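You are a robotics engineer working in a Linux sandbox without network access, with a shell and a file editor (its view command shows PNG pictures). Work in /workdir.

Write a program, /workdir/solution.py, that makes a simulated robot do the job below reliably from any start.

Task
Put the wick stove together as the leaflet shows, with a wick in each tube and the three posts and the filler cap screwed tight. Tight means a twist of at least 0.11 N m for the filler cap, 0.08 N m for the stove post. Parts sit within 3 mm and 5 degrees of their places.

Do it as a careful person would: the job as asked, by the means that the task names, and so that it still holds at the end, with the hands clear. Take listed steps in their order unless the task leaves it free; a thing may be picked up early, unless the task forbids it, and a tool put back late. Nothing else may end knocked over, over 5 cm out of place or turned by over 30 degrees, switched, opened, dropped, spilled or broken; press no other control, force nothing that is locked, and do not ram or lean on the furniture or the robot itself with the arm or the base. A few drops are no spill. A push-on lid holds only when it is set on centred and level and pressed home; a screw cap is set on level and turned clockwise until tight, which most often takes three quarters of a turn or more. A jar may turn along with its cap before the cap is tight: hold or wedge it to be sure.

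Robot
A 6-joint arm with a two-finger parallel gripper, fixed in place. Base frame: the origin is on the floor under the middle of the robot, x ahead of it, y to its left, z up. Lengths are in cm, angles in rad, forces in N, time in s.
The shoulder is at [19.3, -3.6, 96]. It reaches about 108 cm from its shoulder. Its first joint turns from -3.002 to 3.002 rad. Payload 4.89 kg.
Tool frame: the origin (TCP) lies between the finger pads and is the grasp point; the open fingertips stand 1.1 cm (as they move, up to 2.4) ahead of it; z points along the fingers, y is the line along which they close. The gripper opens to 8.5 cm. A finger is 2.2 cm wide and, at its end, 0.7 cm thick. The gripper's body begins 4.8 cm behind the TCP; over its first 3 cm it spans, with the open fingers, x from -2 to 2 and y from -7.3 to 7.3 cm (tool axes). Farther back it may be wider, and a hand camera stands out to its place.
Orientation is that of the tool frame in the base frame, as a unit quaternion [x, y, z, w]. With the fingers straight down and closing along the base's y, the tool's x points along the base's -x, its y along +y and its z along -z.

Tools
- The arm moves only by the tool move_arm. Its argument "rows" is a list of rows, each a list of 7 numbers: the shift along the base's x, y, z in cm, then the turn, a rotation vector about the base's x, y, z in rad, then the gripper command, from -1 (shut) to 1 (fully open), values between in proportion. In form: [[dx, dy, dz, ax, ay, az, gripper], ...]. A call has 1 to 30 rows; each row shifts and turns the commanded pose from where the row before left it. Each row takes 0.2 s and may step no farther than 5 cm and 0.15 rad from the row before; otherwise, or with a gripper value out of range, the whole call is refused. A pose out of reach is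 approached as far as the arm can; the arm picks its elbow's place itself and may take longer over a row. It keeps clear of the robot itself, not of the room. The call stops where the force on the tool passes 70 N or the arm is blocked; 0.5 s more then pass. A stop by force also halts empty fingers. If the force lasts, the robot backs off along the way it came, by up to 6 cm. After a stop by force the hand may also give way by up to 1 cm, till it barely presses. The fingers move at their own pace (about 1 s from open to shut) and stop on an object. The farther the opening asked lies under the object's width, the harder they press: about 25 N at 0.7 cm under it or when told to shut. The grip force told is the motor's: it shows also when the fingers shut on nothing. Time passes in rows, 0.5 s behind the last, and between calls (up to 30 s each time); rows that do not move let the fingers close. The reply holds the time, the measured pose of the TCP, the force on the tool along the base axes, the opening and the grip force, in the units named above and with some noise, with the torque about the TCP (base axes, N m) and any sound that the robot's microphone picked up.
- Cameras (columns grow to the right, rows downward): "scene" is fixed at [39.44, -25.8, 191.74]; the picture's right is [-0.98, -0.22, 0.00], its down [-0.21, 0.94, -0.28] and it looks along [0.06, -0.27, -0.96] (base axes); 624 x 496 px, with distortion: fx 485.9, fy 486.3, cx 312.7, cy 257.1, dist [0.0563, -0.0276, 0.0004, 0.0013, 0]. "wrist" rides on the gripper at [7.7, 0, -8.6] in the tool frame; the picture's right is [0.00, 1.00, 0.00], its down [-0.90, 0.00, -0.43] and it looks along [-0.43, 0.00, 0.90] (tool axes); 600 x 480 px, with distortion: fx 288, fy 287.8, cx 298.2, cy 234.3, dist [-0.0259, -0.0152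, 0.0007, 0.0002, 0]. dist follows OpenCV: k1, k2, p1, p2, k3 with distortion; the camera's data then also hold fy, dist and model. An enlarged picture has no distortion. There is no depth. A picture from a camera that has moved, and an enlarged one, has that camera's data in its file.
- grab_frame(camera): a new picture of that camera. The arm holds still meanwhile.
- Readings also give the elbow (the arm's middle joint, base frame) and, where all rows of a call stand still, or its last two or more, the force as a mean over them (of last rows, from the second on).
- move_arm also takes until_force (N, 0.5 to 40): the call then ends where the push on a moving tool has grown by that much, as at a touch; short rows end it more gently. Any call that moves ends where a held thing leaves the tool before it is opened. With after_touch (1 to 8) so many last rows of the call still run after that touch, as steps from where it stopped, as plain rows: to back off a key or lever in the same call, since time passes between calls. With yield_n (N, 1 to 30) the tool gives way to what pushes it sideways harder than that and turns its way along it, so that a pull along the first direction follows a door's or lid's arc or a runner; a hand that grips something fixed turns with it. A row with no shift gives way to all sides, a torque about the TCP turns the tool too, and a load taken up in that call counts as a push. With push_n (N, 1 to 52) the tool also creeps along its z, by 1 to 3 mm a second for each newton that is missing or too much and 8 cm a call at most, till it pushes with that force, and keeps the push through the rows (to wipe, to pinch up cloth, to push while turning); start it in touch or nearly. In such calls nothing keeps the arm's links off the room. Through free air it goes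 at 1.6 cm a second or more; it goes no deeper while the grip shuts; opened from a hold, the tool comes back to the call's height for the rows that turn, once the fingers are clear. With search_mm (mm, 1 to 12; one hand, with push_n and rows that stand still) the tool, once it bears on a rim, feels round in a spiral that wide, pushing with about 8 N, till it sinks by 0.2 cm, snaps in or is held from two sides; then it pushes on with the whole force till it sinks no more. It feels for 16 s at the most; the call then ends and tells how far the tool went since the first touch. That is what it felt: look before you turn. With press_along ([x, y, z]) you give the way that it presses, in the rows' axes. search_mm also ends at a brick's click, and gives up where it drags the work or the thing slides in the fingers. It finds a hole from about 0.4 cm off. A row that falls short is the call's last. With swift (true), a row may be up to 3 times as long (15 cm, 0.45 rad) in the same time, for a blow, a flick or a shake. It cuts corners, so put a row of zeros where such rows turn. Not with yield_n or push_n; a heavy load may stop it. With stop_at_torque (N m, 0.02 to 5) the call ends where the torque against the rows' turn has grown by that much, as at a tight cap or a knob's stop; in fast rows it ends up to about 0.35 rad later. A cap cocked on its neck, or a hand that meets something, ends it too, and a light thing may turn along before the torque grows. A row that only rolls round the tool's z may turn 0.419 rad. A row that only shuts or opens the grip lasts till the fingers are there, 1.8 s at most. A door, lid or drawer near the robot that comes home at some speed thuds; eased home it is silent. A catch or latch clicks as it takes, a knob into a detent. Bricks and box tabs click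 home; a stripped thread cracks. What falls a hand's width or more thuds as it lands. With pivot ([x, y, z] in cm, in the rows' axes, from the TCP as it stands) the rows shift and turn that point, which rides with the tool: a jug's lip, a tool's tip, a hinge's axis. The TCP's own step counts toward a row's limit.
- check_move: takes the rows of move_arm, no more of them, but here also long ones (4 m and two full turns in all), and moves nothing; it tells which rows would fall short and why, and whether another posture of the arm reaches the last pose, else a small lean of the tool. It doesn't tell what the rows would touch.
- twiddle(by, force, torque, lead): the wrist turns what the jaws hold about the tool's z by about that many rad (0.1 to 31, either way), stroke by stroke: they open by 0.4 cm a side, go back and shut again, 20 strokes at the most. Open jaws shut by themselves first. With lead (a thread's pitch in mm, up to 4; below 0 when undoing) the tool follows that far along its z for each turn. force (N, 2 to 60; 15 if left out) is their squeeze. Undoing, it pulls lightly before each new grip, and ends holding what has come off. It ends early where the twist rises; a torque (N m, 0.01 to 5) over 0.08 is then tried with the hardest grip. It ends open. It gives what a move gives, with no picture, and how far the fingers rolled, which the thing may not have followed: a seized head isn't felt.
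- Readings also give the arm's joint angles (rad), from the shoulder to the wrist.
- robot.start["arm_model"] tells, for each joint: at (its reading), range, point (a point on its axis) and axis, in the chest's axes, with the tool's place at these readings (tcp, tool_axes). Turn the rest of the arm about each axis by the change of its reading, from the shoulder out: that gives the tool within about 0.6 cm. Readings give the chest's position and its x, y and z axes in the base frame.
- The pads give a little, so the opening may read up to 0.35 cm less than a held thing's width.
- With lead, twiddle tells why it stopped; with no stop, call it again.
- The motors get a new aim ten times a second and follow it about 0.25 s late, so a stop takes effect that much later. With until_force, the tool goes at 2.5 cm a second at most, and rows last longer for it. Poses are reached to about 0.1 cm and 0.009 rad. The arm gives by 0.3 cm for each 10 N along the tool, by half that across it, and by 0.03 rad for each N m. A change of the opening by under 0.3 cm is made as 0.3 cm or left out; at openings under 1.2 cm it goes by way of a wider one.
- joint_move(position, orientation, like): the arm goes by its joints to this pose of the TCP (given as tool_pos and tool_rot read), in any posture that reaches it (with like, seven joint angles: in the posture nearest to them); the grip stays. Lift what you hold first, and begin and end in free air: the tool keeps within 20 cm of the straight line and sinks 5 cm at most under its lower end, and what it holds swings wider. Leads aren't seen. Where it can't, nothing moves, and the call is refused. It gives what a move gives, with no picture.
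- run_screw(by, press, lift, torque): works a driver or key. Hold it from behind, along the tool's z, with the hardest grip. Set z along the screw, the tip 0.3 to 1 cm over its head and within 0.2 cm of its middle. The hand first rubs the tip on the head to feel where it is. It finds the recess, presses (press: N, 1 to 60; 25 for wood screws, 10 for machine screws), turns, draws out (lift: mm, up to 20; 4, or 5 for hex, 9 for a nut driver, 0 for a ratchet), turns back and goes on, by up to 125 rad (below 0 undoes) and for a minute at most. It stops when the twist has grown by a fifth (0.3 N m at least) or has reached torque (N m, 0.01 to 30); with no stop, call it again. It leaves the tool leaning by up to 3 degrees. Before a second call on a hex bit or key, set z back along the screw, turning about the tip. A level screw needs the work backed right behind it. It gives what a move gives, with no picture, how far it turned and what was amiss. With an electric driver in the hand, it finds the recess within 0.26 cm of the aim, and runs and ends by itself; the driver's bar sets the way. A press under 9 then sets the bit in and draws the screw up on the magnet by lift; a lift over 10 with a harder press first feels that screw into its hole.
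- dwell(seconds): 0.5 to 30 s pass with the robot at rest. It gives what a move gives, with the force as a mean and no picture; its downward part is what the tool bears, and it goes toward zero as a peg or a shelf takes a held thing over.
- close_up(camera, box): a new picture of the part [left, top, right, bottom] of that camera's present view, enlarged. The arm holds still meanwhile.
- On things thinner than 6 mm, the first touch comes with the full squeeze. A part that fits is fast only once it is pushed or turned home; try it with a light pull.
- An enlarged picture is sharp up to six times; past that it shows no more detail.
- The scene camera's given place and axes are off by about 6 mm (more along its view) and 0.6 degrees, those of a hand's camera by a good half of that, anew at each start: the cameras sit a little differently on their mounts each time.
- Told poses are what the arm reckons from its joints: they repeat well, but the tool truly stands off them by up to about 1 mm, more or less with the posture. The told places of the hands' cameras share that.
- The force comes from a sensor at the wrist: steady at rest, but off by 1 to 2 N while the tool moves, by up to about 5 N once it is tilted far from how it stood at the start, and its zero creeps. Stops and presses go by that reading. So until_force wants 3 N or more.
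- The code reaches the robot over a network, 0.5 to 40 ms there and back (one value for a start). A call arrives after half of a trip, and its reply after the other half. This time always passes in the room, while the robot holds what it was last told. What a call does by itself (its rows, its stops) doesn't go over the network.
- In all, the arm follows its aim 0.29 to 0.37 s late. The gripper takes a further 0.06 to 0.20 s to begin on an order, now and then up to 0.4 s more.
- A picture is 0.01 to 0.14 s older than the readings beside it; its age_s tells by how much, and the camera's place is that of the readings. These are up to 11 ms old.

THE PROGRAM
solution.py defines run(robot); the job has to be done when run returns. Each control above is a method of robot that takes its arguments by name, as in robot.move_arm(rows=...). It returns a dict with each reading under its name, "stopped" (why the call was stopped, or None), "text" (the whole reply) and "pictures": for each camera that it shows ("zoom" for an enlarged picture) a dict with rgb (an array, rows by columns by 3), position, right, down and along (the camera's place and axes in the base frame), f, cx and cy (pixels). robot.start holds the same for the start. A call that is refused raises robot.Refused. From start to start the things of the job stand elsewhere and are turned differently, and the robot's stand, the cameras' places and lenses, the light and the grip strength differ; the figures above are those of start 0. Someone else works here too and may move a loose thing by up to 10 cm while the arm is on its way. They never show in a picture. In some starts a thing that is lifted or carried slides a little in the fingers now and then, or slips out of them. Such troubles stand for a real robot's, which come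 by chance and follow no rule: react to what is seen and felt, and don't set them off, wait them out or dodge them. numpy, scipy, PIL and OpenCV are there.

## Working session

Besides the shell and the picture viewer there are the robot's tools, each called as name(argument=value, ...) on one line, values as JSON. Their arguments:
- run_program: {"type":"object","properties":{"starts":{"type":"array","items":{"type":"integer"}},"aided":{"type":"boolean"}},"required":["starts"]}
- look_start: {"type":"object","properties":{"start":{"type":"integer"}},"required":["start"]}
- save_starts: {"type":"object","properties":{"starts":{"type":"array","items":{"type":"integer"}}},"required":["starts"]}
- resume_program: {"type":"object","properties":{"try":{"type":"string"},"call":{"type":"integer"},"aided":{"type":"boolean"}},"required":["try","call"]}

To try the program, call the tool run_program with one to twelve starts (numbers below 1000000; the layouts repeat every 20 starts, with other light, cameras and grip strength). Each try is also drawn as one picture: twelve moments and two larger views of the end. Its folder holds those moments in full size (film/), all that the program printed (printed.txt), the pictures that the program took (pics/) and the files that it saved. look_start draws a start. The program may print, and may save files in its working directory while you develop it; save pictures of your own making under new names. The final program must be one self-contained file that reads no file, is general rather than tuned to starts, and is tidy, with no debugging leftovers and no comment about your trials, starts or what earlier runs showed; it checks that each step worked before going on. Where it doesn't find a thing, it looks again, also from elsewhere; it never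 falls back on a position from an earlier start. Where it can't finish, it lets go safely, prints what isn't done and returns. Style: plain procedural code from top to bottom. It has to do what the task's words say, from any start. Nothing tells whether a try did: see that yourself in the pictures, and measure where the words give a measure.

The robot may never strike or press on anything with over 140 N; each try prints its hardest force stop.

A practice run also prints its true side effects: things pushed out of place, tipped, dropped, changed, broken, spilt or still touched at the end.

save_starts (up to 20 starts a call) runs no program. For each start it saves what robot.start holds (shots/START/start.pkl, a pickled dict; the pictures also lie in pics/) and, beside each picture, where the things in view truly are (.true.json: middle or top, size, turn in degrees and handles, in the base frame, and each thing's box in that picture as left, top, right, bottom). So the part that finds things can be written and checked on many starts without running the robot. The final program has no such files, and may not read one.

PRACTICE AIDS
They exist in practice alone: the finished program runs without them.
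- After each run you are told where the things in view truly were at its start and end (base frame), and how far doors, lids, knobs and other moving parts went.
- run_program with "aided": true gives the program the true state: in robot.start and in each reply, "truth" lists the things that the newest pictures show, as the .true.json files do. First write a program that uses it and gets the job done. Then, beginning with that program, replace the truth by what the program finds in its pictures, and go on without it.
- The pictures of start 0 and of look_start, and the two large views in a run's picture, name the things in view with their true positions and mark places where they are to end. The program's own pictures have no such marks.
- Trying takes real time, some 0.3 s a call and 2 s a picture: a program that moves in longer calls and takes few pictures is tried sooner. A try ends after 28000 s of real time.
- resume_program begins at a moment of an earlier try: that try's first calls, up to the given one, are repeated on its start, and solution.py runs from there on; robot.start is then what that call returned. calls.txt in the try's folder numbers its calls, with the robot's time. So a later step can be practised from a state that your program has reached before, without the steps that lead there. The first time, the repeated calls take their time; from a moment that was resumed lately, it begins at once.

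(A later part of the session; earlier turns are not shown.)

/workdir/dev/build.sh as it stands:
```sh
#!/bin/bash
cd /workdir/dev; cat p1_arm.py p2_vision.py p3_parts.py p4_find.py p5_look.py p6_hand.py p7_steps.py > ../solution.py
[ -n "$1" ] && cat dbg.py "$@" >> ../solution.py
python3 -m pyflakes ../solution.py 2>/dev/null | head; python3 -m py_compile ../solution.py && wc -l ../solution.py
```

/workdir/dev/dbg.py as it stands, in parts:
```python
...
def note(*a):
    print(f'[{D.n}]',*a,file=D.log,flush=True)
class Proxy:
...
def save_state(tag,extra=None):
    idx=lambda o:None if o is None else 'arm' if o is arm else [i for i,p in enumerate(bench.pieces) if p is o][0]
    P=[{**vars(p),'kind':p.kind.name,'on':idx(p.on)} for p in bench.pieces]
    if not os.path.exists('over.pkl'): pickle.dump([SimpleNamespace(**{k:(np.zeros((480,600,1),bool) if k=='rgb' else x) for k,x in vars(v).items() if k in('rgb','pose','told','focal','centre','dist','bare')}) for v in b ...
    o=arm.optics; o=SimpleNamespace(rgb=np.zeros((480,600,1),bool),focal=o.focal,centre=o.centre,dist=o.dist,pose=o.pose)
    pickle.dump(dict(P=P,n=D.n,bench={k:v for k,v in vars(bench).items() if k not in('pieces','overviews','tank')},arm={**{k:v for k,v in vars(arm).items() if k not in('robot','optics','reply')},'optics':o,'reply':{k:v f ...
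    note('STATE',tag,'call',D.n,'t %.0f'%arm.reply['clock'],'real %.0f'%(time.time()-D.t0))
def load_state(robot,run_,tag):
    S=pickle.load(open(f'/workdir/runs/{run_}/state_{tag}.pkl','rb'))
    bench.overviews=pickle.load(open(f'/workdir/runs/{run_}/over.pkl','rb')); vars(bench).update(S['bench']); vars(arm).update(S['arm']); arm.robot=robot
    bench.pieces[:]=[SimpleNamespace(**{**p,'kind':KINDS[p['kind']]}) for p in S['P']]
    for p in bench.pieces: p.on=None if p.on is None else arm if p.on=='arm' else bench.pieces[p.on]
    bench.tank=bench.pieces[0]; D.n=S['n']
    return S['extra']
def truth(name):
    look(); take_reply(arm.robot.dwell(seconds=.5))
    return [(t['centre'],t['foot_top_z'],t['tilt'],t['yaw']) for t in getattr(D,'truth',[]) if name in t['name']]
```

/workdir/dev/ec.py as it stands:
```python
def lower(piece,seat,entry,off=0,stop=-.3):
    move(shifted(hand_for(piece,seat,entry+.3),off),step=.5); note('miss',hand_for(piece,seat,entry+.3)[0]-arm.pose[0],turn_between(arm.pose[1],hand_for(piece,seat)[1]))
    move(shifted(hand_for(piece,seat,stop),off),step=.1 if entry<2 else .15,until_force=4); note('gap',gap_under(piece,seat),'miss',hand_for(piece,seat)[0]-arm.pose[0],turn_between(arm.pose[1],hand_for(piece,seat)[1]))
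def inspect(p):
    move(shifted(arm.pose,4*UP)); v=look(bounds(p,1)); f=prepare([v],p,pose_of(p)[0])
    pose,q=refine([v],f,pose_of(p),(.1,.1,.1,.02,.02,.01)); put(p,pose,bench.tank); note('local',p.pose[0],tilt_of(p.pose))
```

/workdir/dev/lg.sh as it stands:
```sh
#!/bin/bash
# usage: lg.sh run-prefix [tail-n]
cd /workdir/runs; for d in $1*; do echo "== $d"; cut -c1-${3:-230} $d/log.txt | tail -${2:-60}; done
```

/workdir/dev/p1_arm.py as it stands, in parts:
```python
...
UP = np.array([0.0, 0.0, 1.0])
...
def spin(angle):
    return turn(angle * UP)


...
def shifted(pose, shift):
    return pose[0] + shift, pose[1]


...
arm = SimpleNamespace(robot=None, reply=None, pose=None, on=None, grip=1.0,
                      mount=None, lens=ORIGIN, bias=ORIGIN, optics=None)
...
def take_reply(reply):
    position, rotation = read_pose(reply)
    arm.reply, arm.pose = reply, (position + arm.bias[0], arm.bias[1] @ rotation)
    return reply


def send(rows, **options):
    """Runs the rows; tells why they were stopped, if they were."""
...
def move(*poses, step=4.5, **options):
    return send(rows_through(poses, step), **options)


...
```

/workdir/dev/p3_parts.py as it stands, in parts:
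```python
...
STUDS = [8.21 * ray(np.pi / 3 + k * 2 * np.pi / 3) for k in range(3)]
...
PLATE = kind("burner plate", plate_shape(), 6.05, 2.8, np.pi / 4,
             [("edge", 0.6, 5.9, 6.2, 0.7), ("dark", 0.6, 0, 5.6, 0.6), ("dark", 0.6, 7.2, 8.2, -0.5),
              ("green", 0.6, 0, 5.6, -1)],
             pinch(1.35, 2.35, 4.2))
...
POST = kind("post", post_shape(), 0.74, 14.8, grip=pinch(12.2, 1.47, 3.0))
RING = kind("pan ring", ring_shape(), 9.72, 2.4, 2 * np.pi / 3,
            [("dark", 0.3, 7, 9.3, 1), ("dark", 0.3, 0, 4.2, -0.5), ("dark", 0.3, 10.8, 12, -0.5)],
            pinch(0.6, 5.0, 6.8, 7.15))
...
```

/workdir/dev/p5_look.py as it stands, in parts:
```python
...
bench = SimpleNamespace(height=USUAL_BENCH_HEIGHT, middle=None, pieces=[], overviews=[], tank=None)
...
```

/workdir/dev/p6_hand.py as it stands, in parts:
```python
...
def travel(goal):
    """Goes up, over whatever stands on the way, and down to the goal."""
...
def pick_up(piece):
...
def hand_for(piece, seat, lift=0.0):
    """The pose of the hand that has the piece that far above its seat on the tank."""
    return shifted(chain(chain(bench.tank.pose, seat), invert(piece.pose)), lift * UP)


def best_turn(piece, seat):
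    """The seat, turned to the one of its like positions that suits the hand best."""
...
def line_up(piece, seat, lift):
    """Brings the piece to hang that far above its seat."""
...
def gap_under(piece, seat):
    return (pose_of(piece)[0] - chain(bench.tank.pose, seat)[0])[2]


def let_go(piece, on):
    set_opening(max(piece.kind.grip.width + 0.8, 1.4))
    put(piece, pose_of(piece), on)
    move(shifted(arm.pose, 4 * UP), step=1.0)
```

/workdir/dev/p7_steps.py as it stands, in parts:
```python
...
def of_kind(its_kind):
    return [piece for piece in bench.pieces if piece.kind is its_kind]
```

View /workdir/view/f.png

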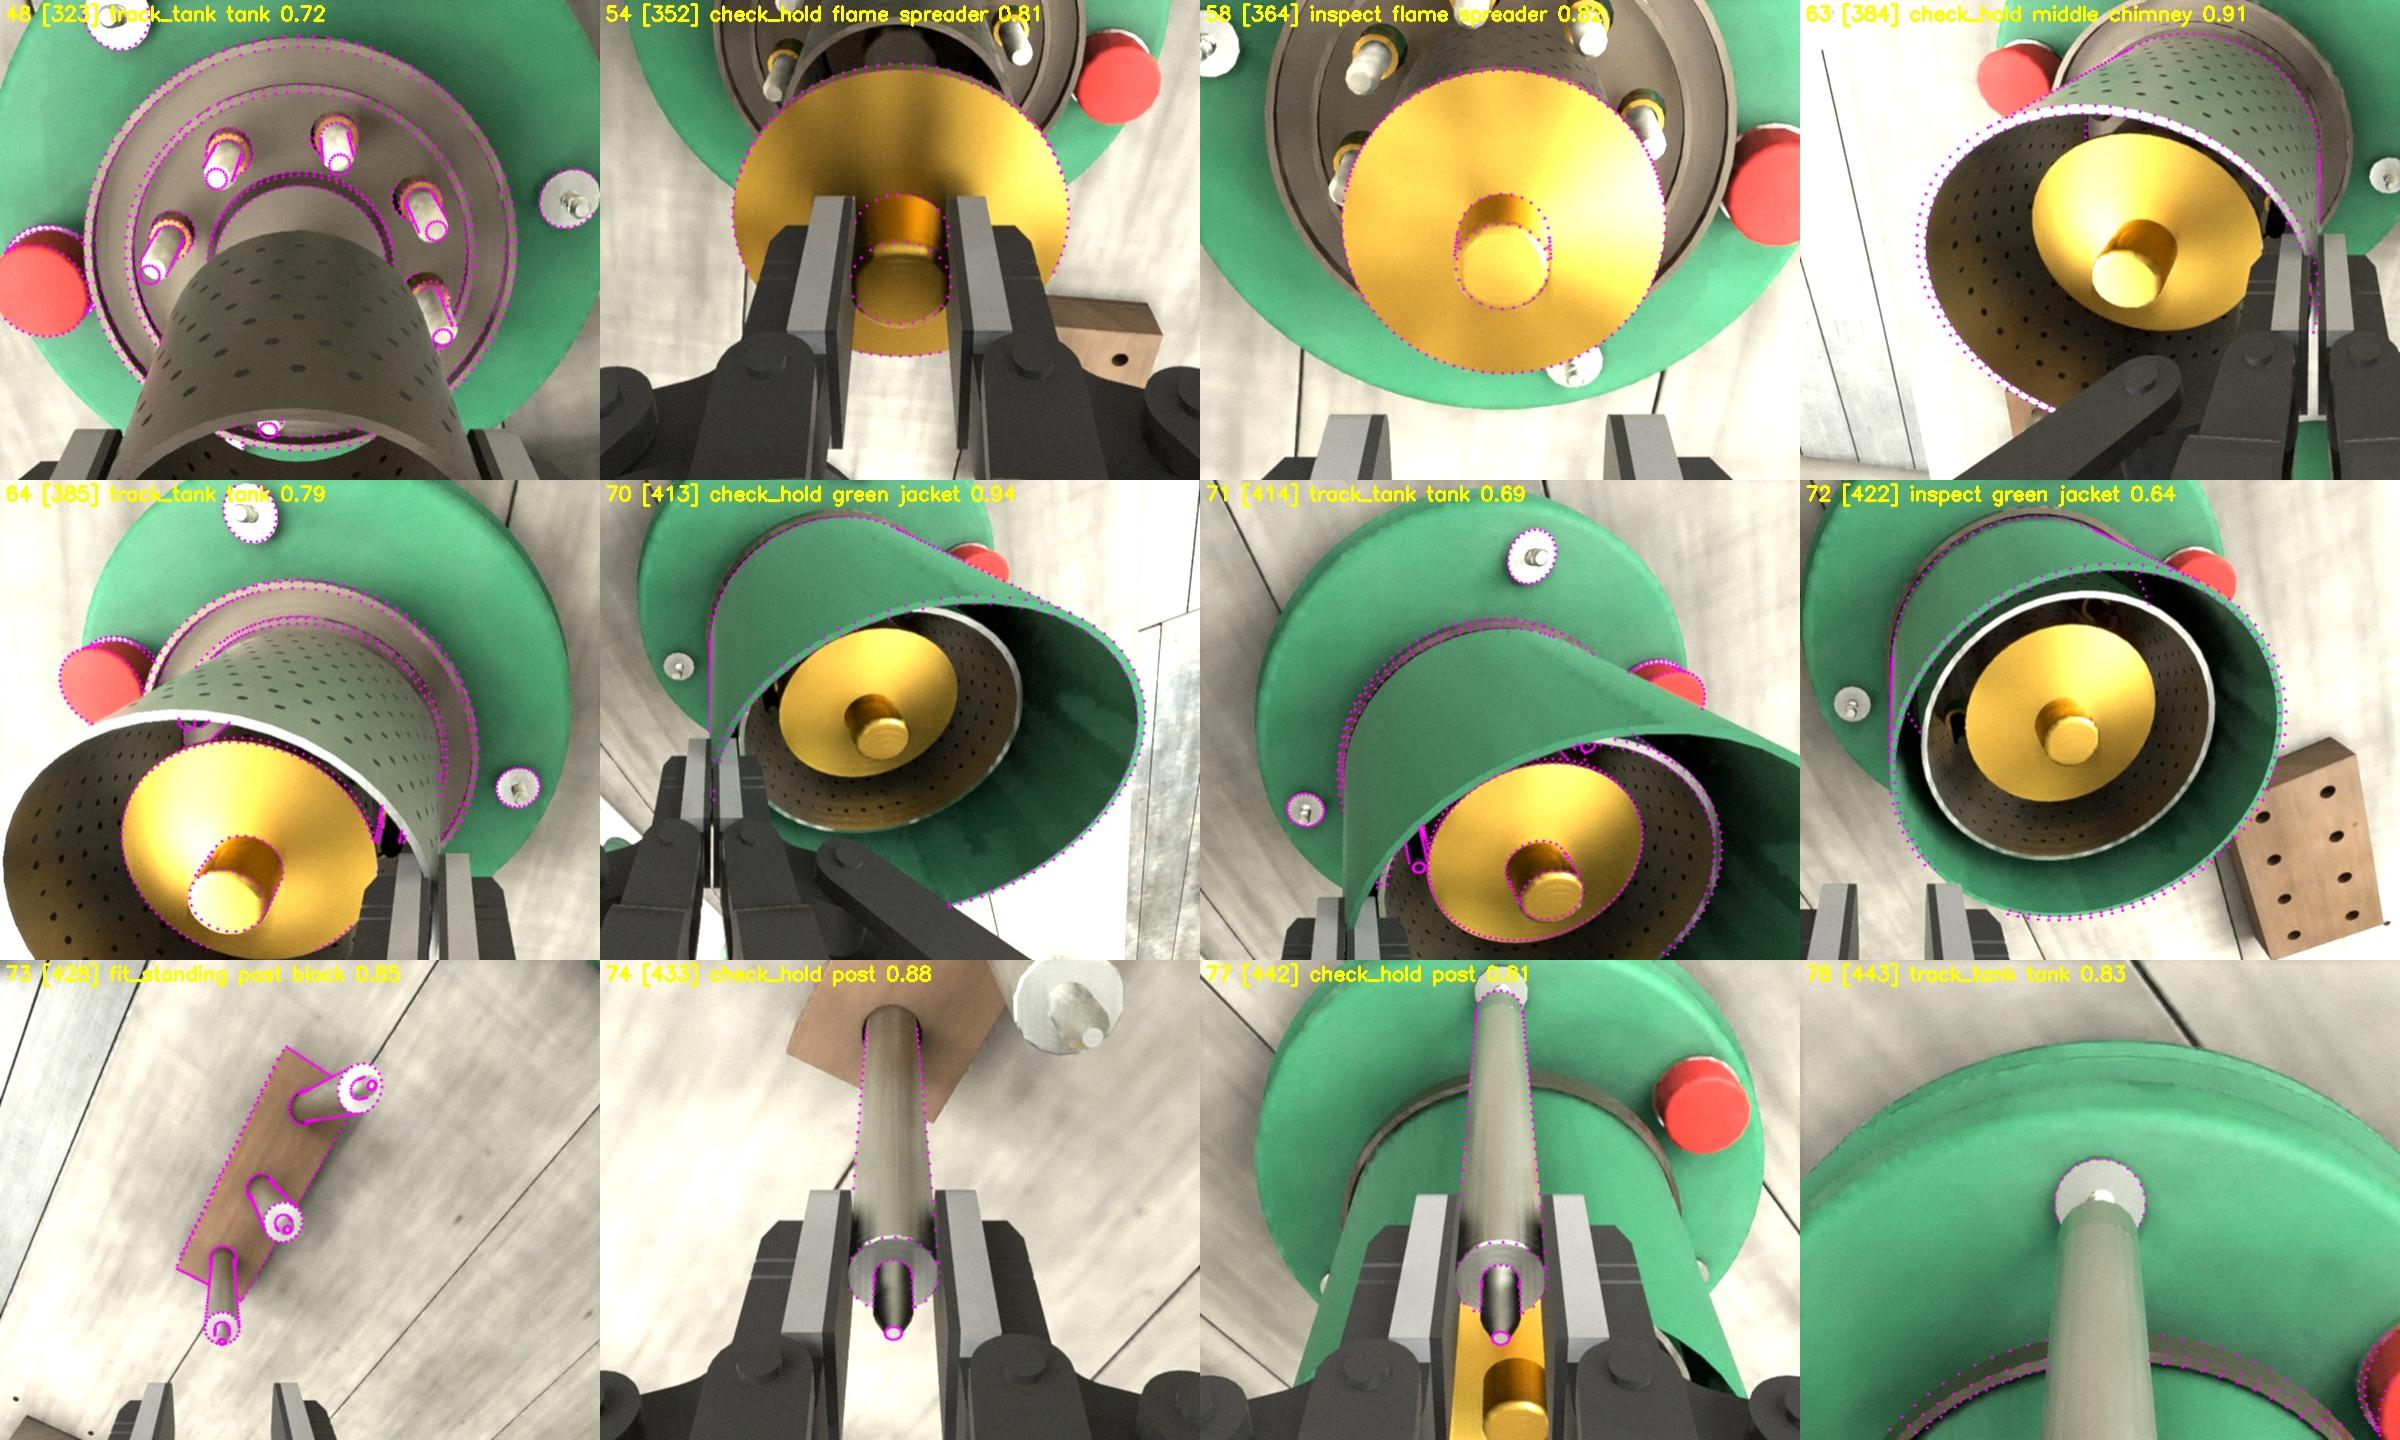

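```bash
cd /workdir/dev
cat > e6.py <<'E'
def screw(p,seat,lead):
    for _ in range(3):
        r=take_reply(arm.robot.twiddle(by=20.0,force=20,torque=0.125,lead=lead)); note('gap',gap_under(p,seat),r['clock'])
        if r['stopped']: break
    arm.grip=2*arm.reply['width']/8.5-1; p.on,p.pose=bench.tank,seat
    move(shifted(arm.pose,4*UP),step=1); inspect(p); note(truth('post'),truth('jacket'),truth('tank'))
def run(robot):
    robot=Proxy(robot); seat=load_state(robot,'015_start2','post2'); p=of_kind(POST)[0]
    screw(p,seat,1); save_state('postdone0')
    for k in (1,2):
        p=of_kind(POST)[k]; pick_up(p)
        seat=best_turn(p,(STUDS[k]+6.3*UP,np.eye(3)))
        travel(hand_for(p,seat,5)); line_up(p,seat,5); line_up(p,seat,1.9)
        lower(p,seat,1.2); screw(p,seat,1); save_state(f'postdone{k}')
    p=of_kind(RING)[0]; pick_up(p)
    seat=best_turn(p,(19.8*UP,np.eye(3)))
    travel(hand_for(p,seat,5)); line_up(p,seat,5); line_up(p,seat,2.0)
    save_state('ring',seat)
    lower(p,seat,1.3); note(truth('ring'))
    let_go(p,bench.tank); inspect(p); note(truth('ring'))
E
./build.sh ec.py e6.py
```

```text
1154 ../solution.py
```

resume_program(try="015_start2", call=447, aided=true)

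```text
start 2: the program ran to its end; ended at 909 s after 105 calls; force stops 0; side effects: none; picture: runs/016_start2/film.png
truly, at the start (base frame, cm): stove tank middle [57.3, -50.7, 77.6], turned -141.0 degrees; burner plate middle [78.7, -43.6, 74.4], turned -142.0 degrees; stiff wick middle [67.2, -20.4, 76.3], turned -133.0 degrees; stiff wick middle [64.7, -23.0, 76.3], turned -133.0 degrees; stiff wick middle [62.3, -25.6, 76.3], turned -133.0 degrees; stiff wick middle [59.8, -28.3, 76.3], turned -133.0 degrees; stiff wick middle [70.0, -23.0, 76.3], turned -133.0 degrees; stiff wick middle [67.5, -25.6, 76.3], turned -133.0 degrees; stiff wick middle [65.0, -28.2, 76.3], turned -133.0 degrees; stiff wick middle [62.6, -30.9, 76.3], turned -133.0 degrees; narrow chimney middle [80.5, -10.7, 76.5], turned -70.0 degrees; middle chimney middle [47.4, -66.0, 77.4], turned -132.0 degrees; green jacket middle [43.2, -79.6, 78.3], turned 44.0 degrees; flame spreader middle [25.0, -78.7, 74.5], turned -124.0 degrees; pan ring middle [88.7, -27.9, 74.2], turned -115.0 degrees; filler cap middle [36.9, -44.4, 73.8], turned -64.0 degrees
truly, at the end (base frame, cm): stove tank middle [57.3, -50.7, 77.6], turned -141.0 degrees; burner plate middle [57.2, -50.7, 82.4], turned 84.0 degrees; stiff wick middle [60.5, -52.5, 81.8], turned 39.0 degrees; stiff wick middle [54.0, -49.0, 81.8], turned 145.0 degrees; narrow chimney middle [57.1, -50.8, 84.9], turned 90.0 degrees; middle chimney middle [57.2, -50.8, 85.8], turned -152.0 degrees; green jacket middle [57.2, -50.7, 86.7], turned 98.0 degrees; flame spreader middle [57.0, -50.7, 89.1], turned 65.0 degrees; pan ring middle [57.3, -50.7, 94.1], turned -141.0 degrees; filler cap middle [52.2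, -44.6, 80.1], turned -24.0 degrees; stove post middle [60.2, -43.1, 86.7], turned 174.0 degrees; stove post middle [62.5, -57.1, 86.7], turned -80.0 degrees; stove post middle [49.2, -52.1, 86.7], turned -18.0 degrees; wick block middle [64.9, -25.6, 74.3], turned -133.0 degrees; leaflet middle [95.0, -57.2, 86.3], turned -129.0 degrees
```

```bash
cd /workdir; dev/lg.sh 016 400 290 | grep -v -e dwell -e "until_force': 6"
```

```text
== 016_start2
[448]   twiddle {'by': 20.0, 'force': 20, 'torque': 0.125, 'lead': 1} 0 z 94.00 F [0.3, -0.1, 0.3] T [0.0, 0.06, 0.01] w 2.28 mean force: [0.29, -0.04, 0.0] fingers rolled: 18.64 strokes: 8 stopped: the twist at the wrist rose to the torque asked for
[448] gap 0.05416824933094233 643.5
[451]   fit#1 inspect post q=0.83 n=138 [ 49.14  -52.144  79.157] d [-0.018 -0.009  0.118] [-0.002  0.002 -0.   ] tilt 0.003
[451] local [4.109 7.13  6.418] 0.0033553152591409134
[457] [] [([57.2, -50.7, 86.7], [81.4, 92.0], 0, 98.0)] [([57.2, -50.7, 77.6], [73.0, 82.2], 0, -141.0)]
[457] STATE postdone0 call 457 t 649 real 437
[461]   fit#2 fit_standing post block q=0.85 n=430 [ 29.257 -64.878  72.79 ] d [0.006 0.022 0.   ] [0. 0. 0.] tilt 0.000
[466]   fit#3 check_hold post q=0.86 n=106 [ 29.302 -64.723  73.265] d [0.151 0.115 0.024] [-0.008  0.009  0.   ] tilt 0.011
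[472]   fit#4 check_hold post q=0.70 n=118 [ 62.456 -57.341  84.002] d [-0.193 -0.021  0.017] [ 0.002 -0.012  0.   ] tilt 0.011
[473]   fit#5 track_tank tank q=0.53 n=187 [ 57.223 -50.879  72.73 ] d [-0.034 -0.086 -0.009] [0.    0.    0.003] tilt 0.000
[475]   fit#6 check_hold post q=0.64 n=94 [ 62.479 -57.162  80.991] d [0.01  0.003 0.012] [-0.     0.002 -0.   ] tilt 0.001
[476]   fit#7 track_tank tank q=0.53 n=159 [ 57.233 -50.848  72.734] d [0.01  0.031 0.004] [0.    0.    0.004] tilt 0.000
[477] miss [ 0.02  -0.001  0.019] [ 0.    -0.001 -0.001]
[478]   move_arm {'until_force': 4} 18 z 94.22 F [0.2, -0.6, -1.6] T [0.08, -0.01, 0.0] w 1.48 stopped in row 13: the force on the tool changed by as much as was asked; the commanded pose now lies on the row's line, as far along as the tool got
[478] gap 0.33096962763400484 miss [ 0.     0.029 -0.331] [-0.001 -0.    -0.001]
[479]   twiddle {'by': 20.0, 'force': 20, 'torque': 0.125, 'lead': 1} 0 z 94.00 F [-0.2, 0.2, 0.1] T [-0.03, -0.02, 0.0] w 2.28 mean force: [-0.17, 0.15, 0.2] fingers rolled: 18.5 strokes: 7
[479] gap 0.11238423295085909 735.8
[480]   twiddle {'by': 20.0, 'force': 20, 'torque': 0.125, 'lead': 1} 0 z 94.02 F [-0.3, -0.1, 0.6] T [-0.01, -0.03, 0.0] w 2.28 mean force: [-0.11, 0.12, 0.33] fingers rolled: 0.454 strokes: 2 stopped: the twist at the wrist rose to the torque asked for
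[480] gap 0.13375551095342075 757.7
[483]   fit#8 inspect post q=0.86 n=138 [ 62.457 -57.158  79.041] d [-0.028  0.002  0.007] [ 0.     0.002 -0.   ] tilt 0.002
[483] local [-8.191  0.021  6.307] 0.0019149669256430964
[489] [] [([57.2, -50.7, 86.7], [81.4, 92.0], 0, 98.0)] [([57.3, -50.7, 77.6], [73.0, 82.2], 0, -141.0)]
[489] STATE postdone1 call 489 t 763 real 601
[493]   fit#9 fit_standing post block q=0.88 n=332 [ 29.26  -64.872  72.79 ] d [0.004 0.006 0.   ] [0. 0. 0.] tilt 0.000
[497]   fit#10 check_hold post q=0.77 n=106 [ 32.462 -60.953  73.302] d [ 0.198 -0.049  0.007] [-0.001  0.014 -0.   ] tilt 0.013
[503]   fit#11 check_hold post q=0.85 n=128 [ 59.912 -43.361  84.159] d [-0.17  -0.005 -0.025] [ 0.    -0.013 -0.   ] tilt 0.017
[504]   fit#12 track_tank tank q=0.95 n=127 [ 57.251 -50.845  72.744] d [0.018 0.004 0.011] [ 0.     0.    -0.011] tilt 0.000
[506]   fit#13 check_hold post q=0.88 n=128 [ 60.262 -43.128  83.954] d [ 0.013  0.002 -0.022] [-0. -0.  0.] tilt 0.003
[507]   fit#14 track_tank tank q=0.93 n=119 [ 57.254 -50.859  72.749] d [ 0.003 -0.015  0.005] [ 0.     0.    -0.001] tilt 0.000
[509]   fit#15 check_hold post q=0.89 n=128 [ 60.215 -43.295  81.047] d [-0.016  0.    -0.025] [ 0.    -0.002  0.   ] tilt 0.005
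[510]   fit#16 track_tank tank q=0.94 n=115 [ 57.289 -50.862  72.751] d [ 0.035 -0.002  0.002] [0. 0. 0.] tilt 0.000
[511] miss [ 0.017 -0.037  0.006] [-0.002  0.001 -0.007]
[512]   move_arm {'until_force': 4} 18 z 94.23 F [0.7, 2.6, 0.4] T [0.02, 0.04, 0.01] w 1.48 stopped in row 12: the force on the tool changed by as much as was asked; the commanded pose now lies on the row's line, as far along as the tool got
[512] gap 0.4247445867765407 miss [-0.023 -0.067 -0.424] [-0.005  0.001  0.003]
[513]   twiddle {'by': 20.0, 'force': 20, 'torque': 0.125, 'lead': 1} 0 z 93.95 F [-0.4, 0.4, 0.1] T [-0.06, -0.05, 0.0] w 2.28 mean force: [-0.31, 0.13, -0.12] fingers rolled: 17.453 strokes: 7
[513] gap 0.14483594231396069 848.0
[514]   twiddle {'by': 20.0, 'force': 20, 'torque': 0.125, 'lead': 1} 0 z 93.92 F [0.5, -0.2, -0.1] T [0.02, 0.09, -0.01] w 2.36 mean force: [0.22, -0.17, -0.25] fingers rolled: 1.536 strokes: 3 stopped: the twist at the wrist rose to the torque asked for
[514] gap 0.1142146493196492 871.5
[517]   fit#17 inspect post q=0.92 n=137 [ 60.179 -43.171  79.266] d [-0.036  0.02   0.215] [-0.003  0.003 -0.   ] tilt 0.004
[517] local [ 4.143 -7.095  6.515] 0.003748712242952594
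[523] [] [([57.2, -50.7, 86.7], [81.4, 92.0], 0, 98.0)] [([57.3, -50.7, 77.6], [73.0, 82.2], 0, -141.0)]
[523] STATE postdone2 call 523 t 877 real 776
[527]   fit#18 fit_standing pan ring q=0.62 n=469 [ 88.765 -28.162  72.79 ] d [ 0.036 -0.044  0.   ] [0.    0.    0.001] tilt 0.000
[533]   fit#19 check_hold pan ring q=0.85 n=281 [ 88.718 -28.099  72.852] d [ 0.074 -0.011 -0.088] [ 0.006 -0.005 -0.003] tilt 0.006
[538]   fit#20 check_hold pan ring q=0.78 n=281 [ 57.359 -50.812  97.534] d [ 0.001 -0.002  0.   ] [ 0.     0.001 -0.002] tilt 0.004
[539]   fit#21 track_tank tank q=0.68 n=658 [ 57.243 -50.88   72.747] d [-0.046 -0.018 -0.004] [ 0.     0.    -0.003] tilt 0.000
[541]   fit#22 check_hold pan ring q=0.76 n=280 [ 57.216 -50.964  94.573] d [ 0.001  0.001 -0.003] [-0.    -0.001  0.   ] tilt 0.004
[542]   fit#23 track_tank tank q=0.64 n=772 [ 57.283 -50.824  72.748] d [0.04  0.056 0.002] [ 0.     0.    -0.001] tilt 0.000
[542] STATE ring call 542 t 898 real 798
[543] miss [-0.004 -0.021  0.023] [ 0.005  0.001 -0.004]
[544]   move_arm {'until_force': 4} 19 z 95.67 F [0.1, -0.1, -1.9] T [-0.01, -0.08, 0.01] w 5.0 stopped in row 18: the force on the tool changed by as much as was asked; the commanded pose now lies on the row's line, as far along as the tool got
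[544] gap 0.15195964580651378 miss [ 0.006 -0.001 -0.107] [-0.002 -0.007  0.005]
[546] [([57.3, -50.7, 94.1], [92.8, 95.3], 0, -141.0)]
[550]   fit#24 inspect pan ring q=0.85 n=457 [ 57.241 -50.792  92.616] d [-0.04   0.005 -0.029] [-0.008  0.005 -0.002] tilt 0.004
[550] local [ 0.051  0.013 19.868] 0.003928327431527383
[552] [([57.3, -50.7, 94.1], [92.8, 95.3], 0, -141.0)]
```

View /workdir/runs/016_start2/film.png

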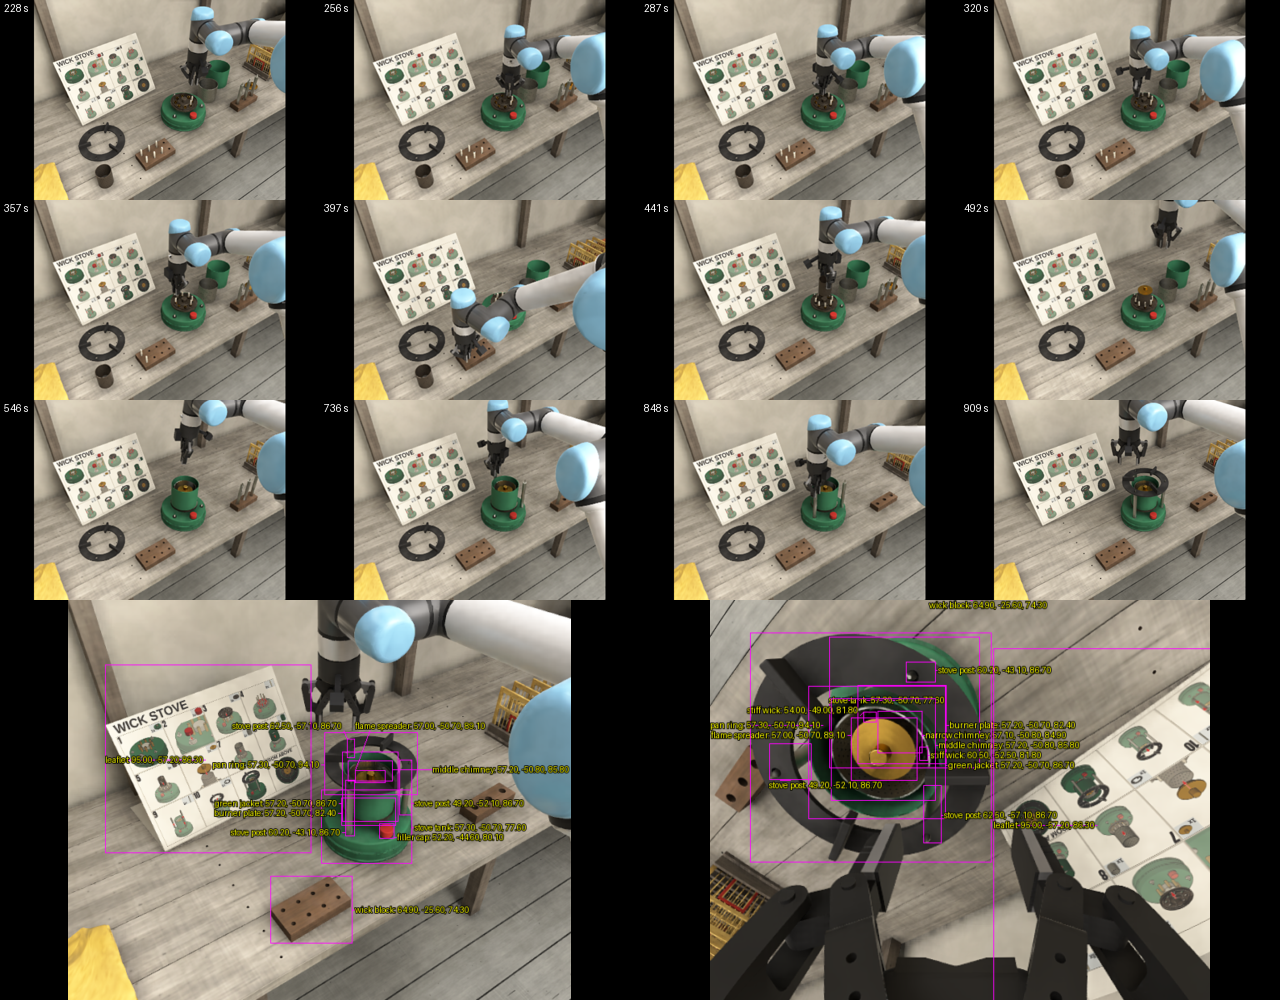

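```bash
cd /workdir/dev; cat > e7.py <<'E'
RUN,TAG,K,ENTRY='013_start2','plate',PLATE,1.2
def run(robot):
    robot=Proxy(robot); seat=load_state(robot,RUN,TAG); p=of_kind(K)[0]
    for off,yaw in (((.1,0),0),((0,.15),0),((-.2,.1),0),((.1,-.25),0),((0,0),.025),((.1,.1),-.015),((0,0),0),((-.1,0),0)):
        s=(seat[0]+[*off,0],spin(yaw)@seat[1]); note('---',off,yaw)
        lower(p,s,ENTRY)
        if gap_under(p,seat)>.25:
            t=arm.reply['clock']; send([[0,0,0,0,0,0,arm.grip]]*2,push_n=8,search_mm=4); note('searched gap',gap_under(p,seat),hand_for(p,seat)[0]-arm.pose[0],arm.reply['clock']-t)
        move(shifted(arm.pose,(ENTRY+.7-gap_under(p,seat))*UP),step=.5); line_up(p,seat,ENTRY+.7)
E
./build.sh ec.py e7.py
```

```text
1143 ../solution.py
```

resume_program(try="013_start2", call=86)

```text
start 2: the program ran to its end; ended at 223 s after 51 calls; force stops 0; side effects: stove plate is still touched; picture: runs/017_start2/film.png
truly, at the start (base frame, cm): stove tank middle [57.3, -50.7, 77.6], turned -141.0 degrees; burner plate middle [78.7, -43.6, 74.4], turned -142.0 degrees; stiff wick middle [67.2, -20.4, 76.3], turned -133.0 degrees; stiff wick middle [64.7, -23.0, 76.3], turned -133.0 degrees; stiff wick middle [62.3, -25.6, 76.3], turned -133.0 degrees; stiff wick middle [59.8, -28.3, 76.3], turned -133.0 degrees; stiff wick middle [70.0, -23.0, 76.3], turned -133.0 degrees; stiff wick middle [67.5, -25.6, 76.3], turned -133.0 degrees; stiff wick middle [65.0, -28.2, 76.3], turned -133.0 degrees; stiff wick middle [62.6, -30.9, 76.3], turned -133.0 degrees; narrow chimney middle [80.5, -10.7, 76.5], turned -70.0 degrees; middle chimney middle [47.4, -66.0, 77.4], turned -132.0 degrees; green jacket middle [43.2, -79.6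, 78.3], turned 44.0 degrees; flame spreader middle [25.0, -78.7, 74.5], turned -124.0 degrees; pan ring middle [88.7, -27.9, 74.2], turned -115.0 degrees; filler cap middle [36.9, -44.4, 73.8], turned -64.0 degrees
truly, at the end (base frame, cm): stove tank middle [57.3, -50.9, 77.6], turned -140.0 degrees; burner plate middle [57.3, -50.9, 84.3], turned 85.0 degrees; stiff wick middle [67.2, -20.4, 76.3], turned -133.0 degrees; stiff wick middle [64.7, -23.0, 76.3], turned -133.0 degrees; stiff wick middle [62.3, -25.6, 76.3], turned -133.0 degrees; stiff wick middle [59.8, -28.3, 76.3], turned -133.0 degrees; stiff wick middle [70.0, -23.0, 76.3], turned -133.0 degrees; stiff wick middle [67.5, -25.6, 76.3], turned -133.0 degrees; stiff wick middle [65.0, -28.2, 76.3], turned -133.0 degrees; stiff wick middle [62.6, -30.9, 76.3], turned -133.0 degrees; narrow chimney middle [80.5, -10.7, 76.5], turned -70.0 degrees; middle chimney middle [47.4, -66.0, 77.4], turned -132.0 degrees; green jacket middle [43.2, -79.6, 78.3], turned 44.0 degrees; flame spreader middle [25.0, -78.7, 74.5], turned -124.0 degrees; pan ring middle [88.7, -27.9, 74.2], turned -115.0 degrees; filler cap middle [52.2, -44.7, 80.1], turned -24.0 degrees
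```

```bash
cd /workdir; dev/lg.sh 017 400 330 | grep -v -e dwell -e "until_force" -e '\] miss' | sed 's/ n=[0-9]* \[[^]]*\]//' ; cd dev; sed -i "s/^RUN,TAG,K,ENTRY=.*/RUN,TAG,K,ENTRY='015_start2','gree',JACKET,.5/; s/((0,0),.025),((.1,.1),-.015)/((-.15,-.15),0),((.15,.15),0)/" e7.py; ./build.sh ec.py e7.py
```

```text
== 017_start2
[86] --- (0.1, 0) 0
[88] gap -0.009186379141283396 miss [-0.112  0.006  0.009] [ 0.002 -0.006  0.006]
[91]   fit#1 check_hold burner plate q=0.90 d [ 0.003  0.    -0.001] [ 0.     0.001 -0.001] tilt 0.006
[92]   fit#2 track_tank tank q=0.95 d [ 0.015 -0.031 -0.005] [ 0.  0. -0.] tilt 0.000
[92] --- (0, 0.15) 0
[94] gap 0.012765792847375224 miss [-0.03  -0.018 -0.013] [ 0.003  0.002 -0.003]
[97]   fit#3 check_hold burner plate q=0.88 d [-0.006  0.001 -0.002] [ 0.    -0.003 -0.001] tilt 0.011
[98]   fit#4 track_tank tank q=0.94 d [ 0.01  -0.006  0.009] [0. 0. 0.] tilt 0.000
[98] --- (-0.2, 0.1) 0
[100] gap 1.1862757120876921 miss [-0.043 -0.093 -1.186] [ 0.001  0.006 -0.003]
[101]   move_arm {'push_n': 8, 'search_mm': 4} 2 z 84.69 F [-0.1, 0.5, 0.8] T [0.02, -0.03, -0.02] w 2.36 mean force: [-0.48, 1.87, 4.78] the tool went since the first touch: [-0.18, -0.07, -1.22] stopped in row 2: it sank and bears again, or is held from two sides; the commanded pose is now the measured one
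[101] searched gap -0.03339309432685411 [0.068 0.195 0.034] 5.099999999999994
[104]   fit#5 check_hold burner plate q=0.90 d [-0.026  0.003 -0.04 ] [-0.001 -0.022 -0.027] tilt 0.017
[105]   fit#6 track_tank tank q=0.95 d [-0.034 -0.075  0.002] [0.    0.    0.001] tilt 0.000
[105] --- (0.1, -0.25) 0
[107] gap 1.2137285238281947 miss [-0.03  -0.043 -1.214] [ 0.002 -0.001 -0.003]
[108]   move_arm {'push_n': 8, 'search_mm': 4} 2 z 84.64 F [-0.2, -0.3, 0.0] T [0.06, -0.08, -0.02] w 2.31 mean force: [-0.88, -0.02, 4.89] the tool went since the first touch: [-0.14, -0.17, -1.26] stopped in row 2: it sank and bears again, or is held from two sides; the commanded pose is now the measured one
[108] searched gap -0.036339008836463904 [-0.039 -0.079  0.036] 5.800000000000011
[111]   fit#7 check_hold burner plate q=0.88 d [-0.006 -0.001 -0.075] [ 0.002 -0.002 -0.048] tilt 0.005
[112]   fit#8 track_tank tank q=0.97 d [ 0.026  0.007 -0.002] [0.    0.    0.001] tilt 0.000
[112] --- (0, 0) 0.025
[114] gap 0.027241604946411258 miss [-0.081 -0.002 -0.027] [ 0.006 -0.002 -0.004]
[117]   fit#9 check_hold burner plate q=0.88 d [-0.001  0.    -0.001] [ 0.001  0.    -0.001] tilt 0.005
[118]   fit#10 track_tank tank q=0.93 d [ 0.001 -0.011 -0.005] [ 0.  0. -0.] tilt 0.000
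[118] --- (0.1, 0.1) -0.015
[120] gap 0.05098814434111887 miss [-0.03  -0.058 -0.051] [0.003 0.005 0.   ]
[123]   fit#11 check_hold burner plate q=0.89 d [-0.001 -0.     0.001] [-0.    -0.001 -0.   ] tilt 0.004
[124]   fit#12 track_tank tank q=0.93 d [-0.014  0.012 -0.004] [0. 0. 0.] tilt 0.000
[124] --- (0, 0) 0
[126] gap 0.015130553769353128 miss [ 0.061 -0.099 -0.015] [ 0.004  0.004 -0.   ]
[129]   fit#13 check_hold burner plate q=0.88 d [-0.006 -0.    -0.001] [ 0.    -0.003 -0.001] tilt 0.005
[130]   fit#14 track_tank tank q=0.96 d [ 0.029 -0.008  0.006] [0. 0. 0.] tilt 0.000
[130] --- (-0.1, 0) 0
[132] gap 1.190191148276753 miss [-0.059  0.022 -1.19 ] [ 0.006  0.001 -0.002]
[133]   move_arm {'push_n': 8, 'search_mm': 4} 2 z 84.59 F [-1.4, 0.3, 0.1] T [-0.01, -0.17, -0.01] w 2.31 mean force: [-1.57, 1.72, 4.68] the tool went since the first touch: [-0.18, -0.06, -1.19] stopped in row 2: it sank and bears again, or is held from two sides; the commanded pose is now the measured one
[133] searched gap 0.0004613841131231311 [ 0.057  0.149 -0.   ] 5.0
[136]   fit#15 check_hold burner plate q=0.87 d [-0.006  0.007 -0.028] [-0.003 -0.002 -0.003] tilt 0.008
[137]   fit#16 track_tank tank q=0.94 d [ 0.003 -0.037  0.001] [0.    0.    0.001] tilt 0.000
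1143 ../solution.py
```

resume_program(try="015_start2", call=414)

```text
start 2: the program ran to its end; ended at 717 s after 62 calls; force stops 0; side effects: stove outer is still touched; picture: runs/018_start2/film.png
truly, at the start (base frame, cm): stove tank middle [57.3, -50.7, 77.6], turned -141.0 degrees; burner plate middle [78.7, -43.6, 74.4], turned -142.0 degrees; stiff wick middle [67.2, -20.4, 76.3], turned -133.0 degrees; stiff wick middle [64.7, -23.0, 76.3], turned -133.0 degrees; stiff wick middle [62.3, -25.6, 76.3], turned -133.0 degrees; stiff wick middle [59.8, -28.3, 76.3], turned -133.0 degrees; stiff wick middle [70.0, -23.0, 76.3], turned -133.0 degrees; stiff wick middle [67.5, -25.6, 76.3], turned -133.0 degrees; stiff wick middle [65.0, -28.2, 76.3], turned -133.0 degrees; stiff wick middle [62.6, -30.9, 76.3], turned -133.0 degrees; narrow chimney middle [80.5, -10.7, 76.5], turned -70.0 degrees; middle chimney middle [47.4, -66.0, 77.4], turned -132.0 degrees; green jacket middle [43.2, -79.6, 78.3], turned 44.0 degrees; flame spreader middle [25.0, -78.7, 74.5], turned -124.0 degrees; pan ring middle [88.7, -27.9, 74.2], turned -115.0 degrees; filler cap middle [36.9, -44.4, 73.8], turned -64.0 degrees
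truly, at the end (base frame, cm): stove tank middle [57.4, -50.6, 77.6], turned -140.0 degrees; burner plate middle [57.3, -50.4, 82.4], turned 86.0 degrees; stiff wick middle [60.6, -52.3, 81.8], turned 40.0 degrees; narrow chimney middle [57.3, -50.5, 84.9], turned 91.0 degrees; middle chimney middle [57.3, -50.5, 85.8], turned -150.0 degrees; green jacket middle [57.2, -50.6, 88.0], turned 98.0 degrees; flame spreader middle [57.3, -50.6, 89.1], turned 68.0 degrees; pan ring middle [88.7, -27.9, 74.2], turned -115.0 degrees; filler cap middle [52.2, -44.5, 80.1], turned -24.0 degrees; stove post middle [32.6, -61.1, 80.9], turned -132.0 degrees; stove post middle [29.3, -64.8, 80.9], turned -132.0 degrees; stove post middle [26.0, -68.5, 80.9], turned -132.0 degrees; wick block middle [64.9, -25.6, 74.3], turned -133.0 degrees; post block middle [29.3, -64.8, 74.4], turned -132.0 degrees; leaflet middle [95.0, -57.2, 86.3], turned -129.0 degrees
```

```bash
cd /workdir; dev/lg.sh 018 400 330 | grep -v -e dwell -e "until_force" -e '\] miss' | sed 's/ n=[0-9]* \[[^]]*\]//'
```

```text
== 018_start2
[414] --- (0.1, 0) 0
[416] gap 0.4613381693064298 miss [-0.011  0.054 -0.424] [-0.008  0.003  0.005]
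[417]   move_arm {'push_n': 8, 'search_mm': 4} 2 z 93.06 F [-2.0, -6.7, 7.2] T [-0.14, 0.18, 0.27] w 0.09 mean force: [-0.45, -3.05, 6.06] the tool went since the first touch: [0.41, 0.2, -0.05]
[417] searched gap 0.33254839210093223 [-0.367 -0.193 -0.264] 17.100000000000023
[420]   fit#1 check_hold green jacket q=0.93 d [ 0.093  0.028 -0.054] [-0.003  0.011  0.001] tilt 0.005
[421]   fit#2 track_tank tank q=0.60 d [0.117 0.126 0.02 ] [0.    0.    0.021] tilt 0.000
[421] --- (0, 0.15) 0
[423] gap 0.5735009685298849 miss [-0.03   0.064 -0.579] [ 0.002 -0.004 -0.001]
[424]   move_arm {'push_n': 8, 'search_mm': 4} 2 z 92.73 F [-1.7, -1.0, 6.0] T [0.05, -0.18, 0.02] w 0.09 mean force: [0.23, -1.63, 6.07] the tool went since the first touch: [0.53, 0.11, -0.57]
[424] searched gap 0.032880718808755205 [-0.436  0.032  0.041] 17.399999999999977
[427]   fit#3 check_hold green jacket q=0.94 d [ 0.187  0.076 -0.1  ] [-0.008  0.021  0.002] tilt 0.025
[428]   fit#4 track_tank tank q=0.61 d [-0.04  -0.041  0.034] [ 0.  0. -0.] tilt 0.000
[428] --- (-0.2, 0.1) 0
[430] gap 0.5181324206835853 miss [ 0.008  0.02  -0.543] [0.004 0.001 0.001]
[431]   move_arm {'push_n': 8, 'search_mm': 4} 2 z 92.75 F [-0.7, 0.7, 0.2] T [0.03, -0.05, -0.04] w 0.09 mean force: [-1.15, -0.93, 5.95] the tool went since the first touch: [-0.28, -0.01, -0.55] stopped in row 2: it sank and bears again, or is held from two sides; the commanded pose is now the measured one
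[431] searched gap 0.026185775128425348 [0.183 0.317 0.037] 15.700000000000045
[434]   fit#5 check_hold green jacket q=0.46 d [-0.026 -0.041  0.014] [ 0.002 -0.001  0.001] tilt 0.002
[434]   fit#6 check_hold green jacket q=0.96 d [ 0.064 -0.075 -0.046] [ 0.008  0.006 -0.005] tilt 0.051
[435]   fit#7 track_tank tank q=0.49 d [ 0.01  -0.014 -0.014] [ 0.     0.    -0.004] tilt 0.000
[435] --- (0.1, -0.25) 0
[437] gap 0.47086659518096496 miss [ 0.028  0.039 -0.465] [-0.002  0.003  0.001]
[438]   move_arm {'push_n': 8, 'search_mm': 4} 2 z 92.91 F [0.9, -4.9, 4.5] T [-0.04, -0.12, -0.04] w 0.09 mean force: [-0.75, -3.5, 5.96] the tool went since the first touch: [0.28, 0.1, -0.2]
[438] searched gap 0.266540189119695 [-0.368 -0.229 -0.215] 17.399999999999977
[441]   fit#8 check_hold green jacket q=0.93 d [ 0.095  0.008 -0.053] [-0.001  0.008 -0.003] tilt 0.010
[442]   fit#9 track_tank tank q=0.55 d [ 0.048  0.044 -0.003] [0.    0.    0.007] tilt 0.000
[442] --- (-0.15, -0.15) 0
[444] gap 0.5365225627745502 miss [-0.041  0.025 -0.526] [-0.001 -0.002 -0.   ]
[445]   move_arm {'push_n': 8, 'search_mm': 4} 2 z 92.73 F [-3.4, 1.6, 3.9] T [0.28, 0.26, 0.08] w 0.12 mean force: [-1.9, -1.93, 5.88] the tool went since the first touch: [0.43, -0.21, -0.43]
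[445] searched gap 0.14240579726913438 [-0.703  0.281 -0.086] 17.200000000000045
[448]   fit#10 check_hold green jacket q=0.96 d [-0.281 -0.037 -0.086] [ 0.004 -0.029 -0.003] tilt 0.030
[449]   fit#11 track_tank tank q=0.38 d [-0.016  0.05  -0.007] [ 0.    0.   -0.01] tilt 0.000
[451]   fit#12 check_hold green jacket q=0.94 d [-0.002 -0.006 -0.   ] [ 0.001 -0.    -0.   ] tilt 0.005
[452]   fit#13 track_tank tank q=0.40 d [ 0.084 -0.048 -0.007] [ 0.  0. -0.] tilt 0.000
[452] --- (0.15, 0.15) 0
[454] gap 0.5260225385511745 miss [-0.003  0.016 -0.505] [-0.001 -0.008 -0.001]
[455]   move_arm {'push_n': 8, 'search_mm': 4} 2 z 92.60 F [2.8, 0.9, 5.7] T [0.17, -0.24, -0.14] w 0.12 mean force: [0.57, -2.14, 6.11] the tool went since the first touch: [0.16, -0.06, -0.39]
[455] searched gap 0.25355982323669934 [ 0.029  0.101 -0.075] 17.200000000000045
[458]   fit#14 check_hold green jacket q=0.38 d [ 0.113  0.05  -0.019] [-0.006  0.012  0.002] tilt 0.014
[458]   fit#15 check_hold green jacket q=0.94 d [ 0.056  0.082 -0.022] [-0.009  0.007  0.005] tilt 0.048
[459]   fit#16 track_tank tank q=0.53 d [-0.024  0.013 -0.053] [ 0.     0.    -0.012] tilt 0.000
[461]   fit#17 check_hold green jacket q=0.94 d [ 0.009 -0.002  0.001] [ 0.     0.001 -0.   ] tilt 0.002
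[462]   fit#18 track_tank tank q=0.57 d [0.007 0.036 0.011] [ 0.     0.    -0.003] tilt 0.000
[462] --- (0, 0) 0
[464] gap 0.538937271314623 miss [ 0.027 -0.019 -0.525] [-0.003  0.    -0.004]
[465]   move_arm {'push_n': 8, 'search_mm': 4} 2 z 92.33 F [-3.2, 2.5, 4.2] T [0.09, 0.13, 0.14] w 0.12 mean force: [-1.05, -1.91, 5.75] the tool went since the first touch: [0.82, 0.01, -0.41]
[465] searched gap -0.00043713666512701366 [-0.843  0.041  0.085] 17.399999999999977
[468]   fit#19 check_hold green jacket q=0.93 d [-0.17 -0.02 -0.02] [ 0.002 -0.019 -0.003] tilt 0.019
[469]   fit#20 track_tank tank q=0.44 d [-0.018  0.021  0.013] [0.    0.    0.001] tilt 0.000
[469] --- (-0.1, 0) 0
[471] gap 0.5818191907125794 miss [-0.058  0.013 -0.562] [-0.003 -0.003 -0.002]
[472]   move_arm {'push_n': 8, 'search_mm': 4} 2 z 92.43 F [-1.2, -5.0, 7.1] T [-0.14, 0.13, 0.06] w 0.09 mean force: [1.08, -2.48, 5.92] the tool went since the first touch: [0.5, 0.27, -0.34]
[472] searched gap 0.2026279333316694 [-0.612 -0.11  -0.072] 17.200000000000045
[475]   fit#21 check_hold green jacket q=0.94 d [ 0.22   0.076 -0.12 ] [-0.008  0.029  0.004] tilt 0.032
[476]   fit#22 track_tank tank q=0.50 d [-0.043  0.026  0.07 ] [0. 0. 0.] tilt 0.000
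```

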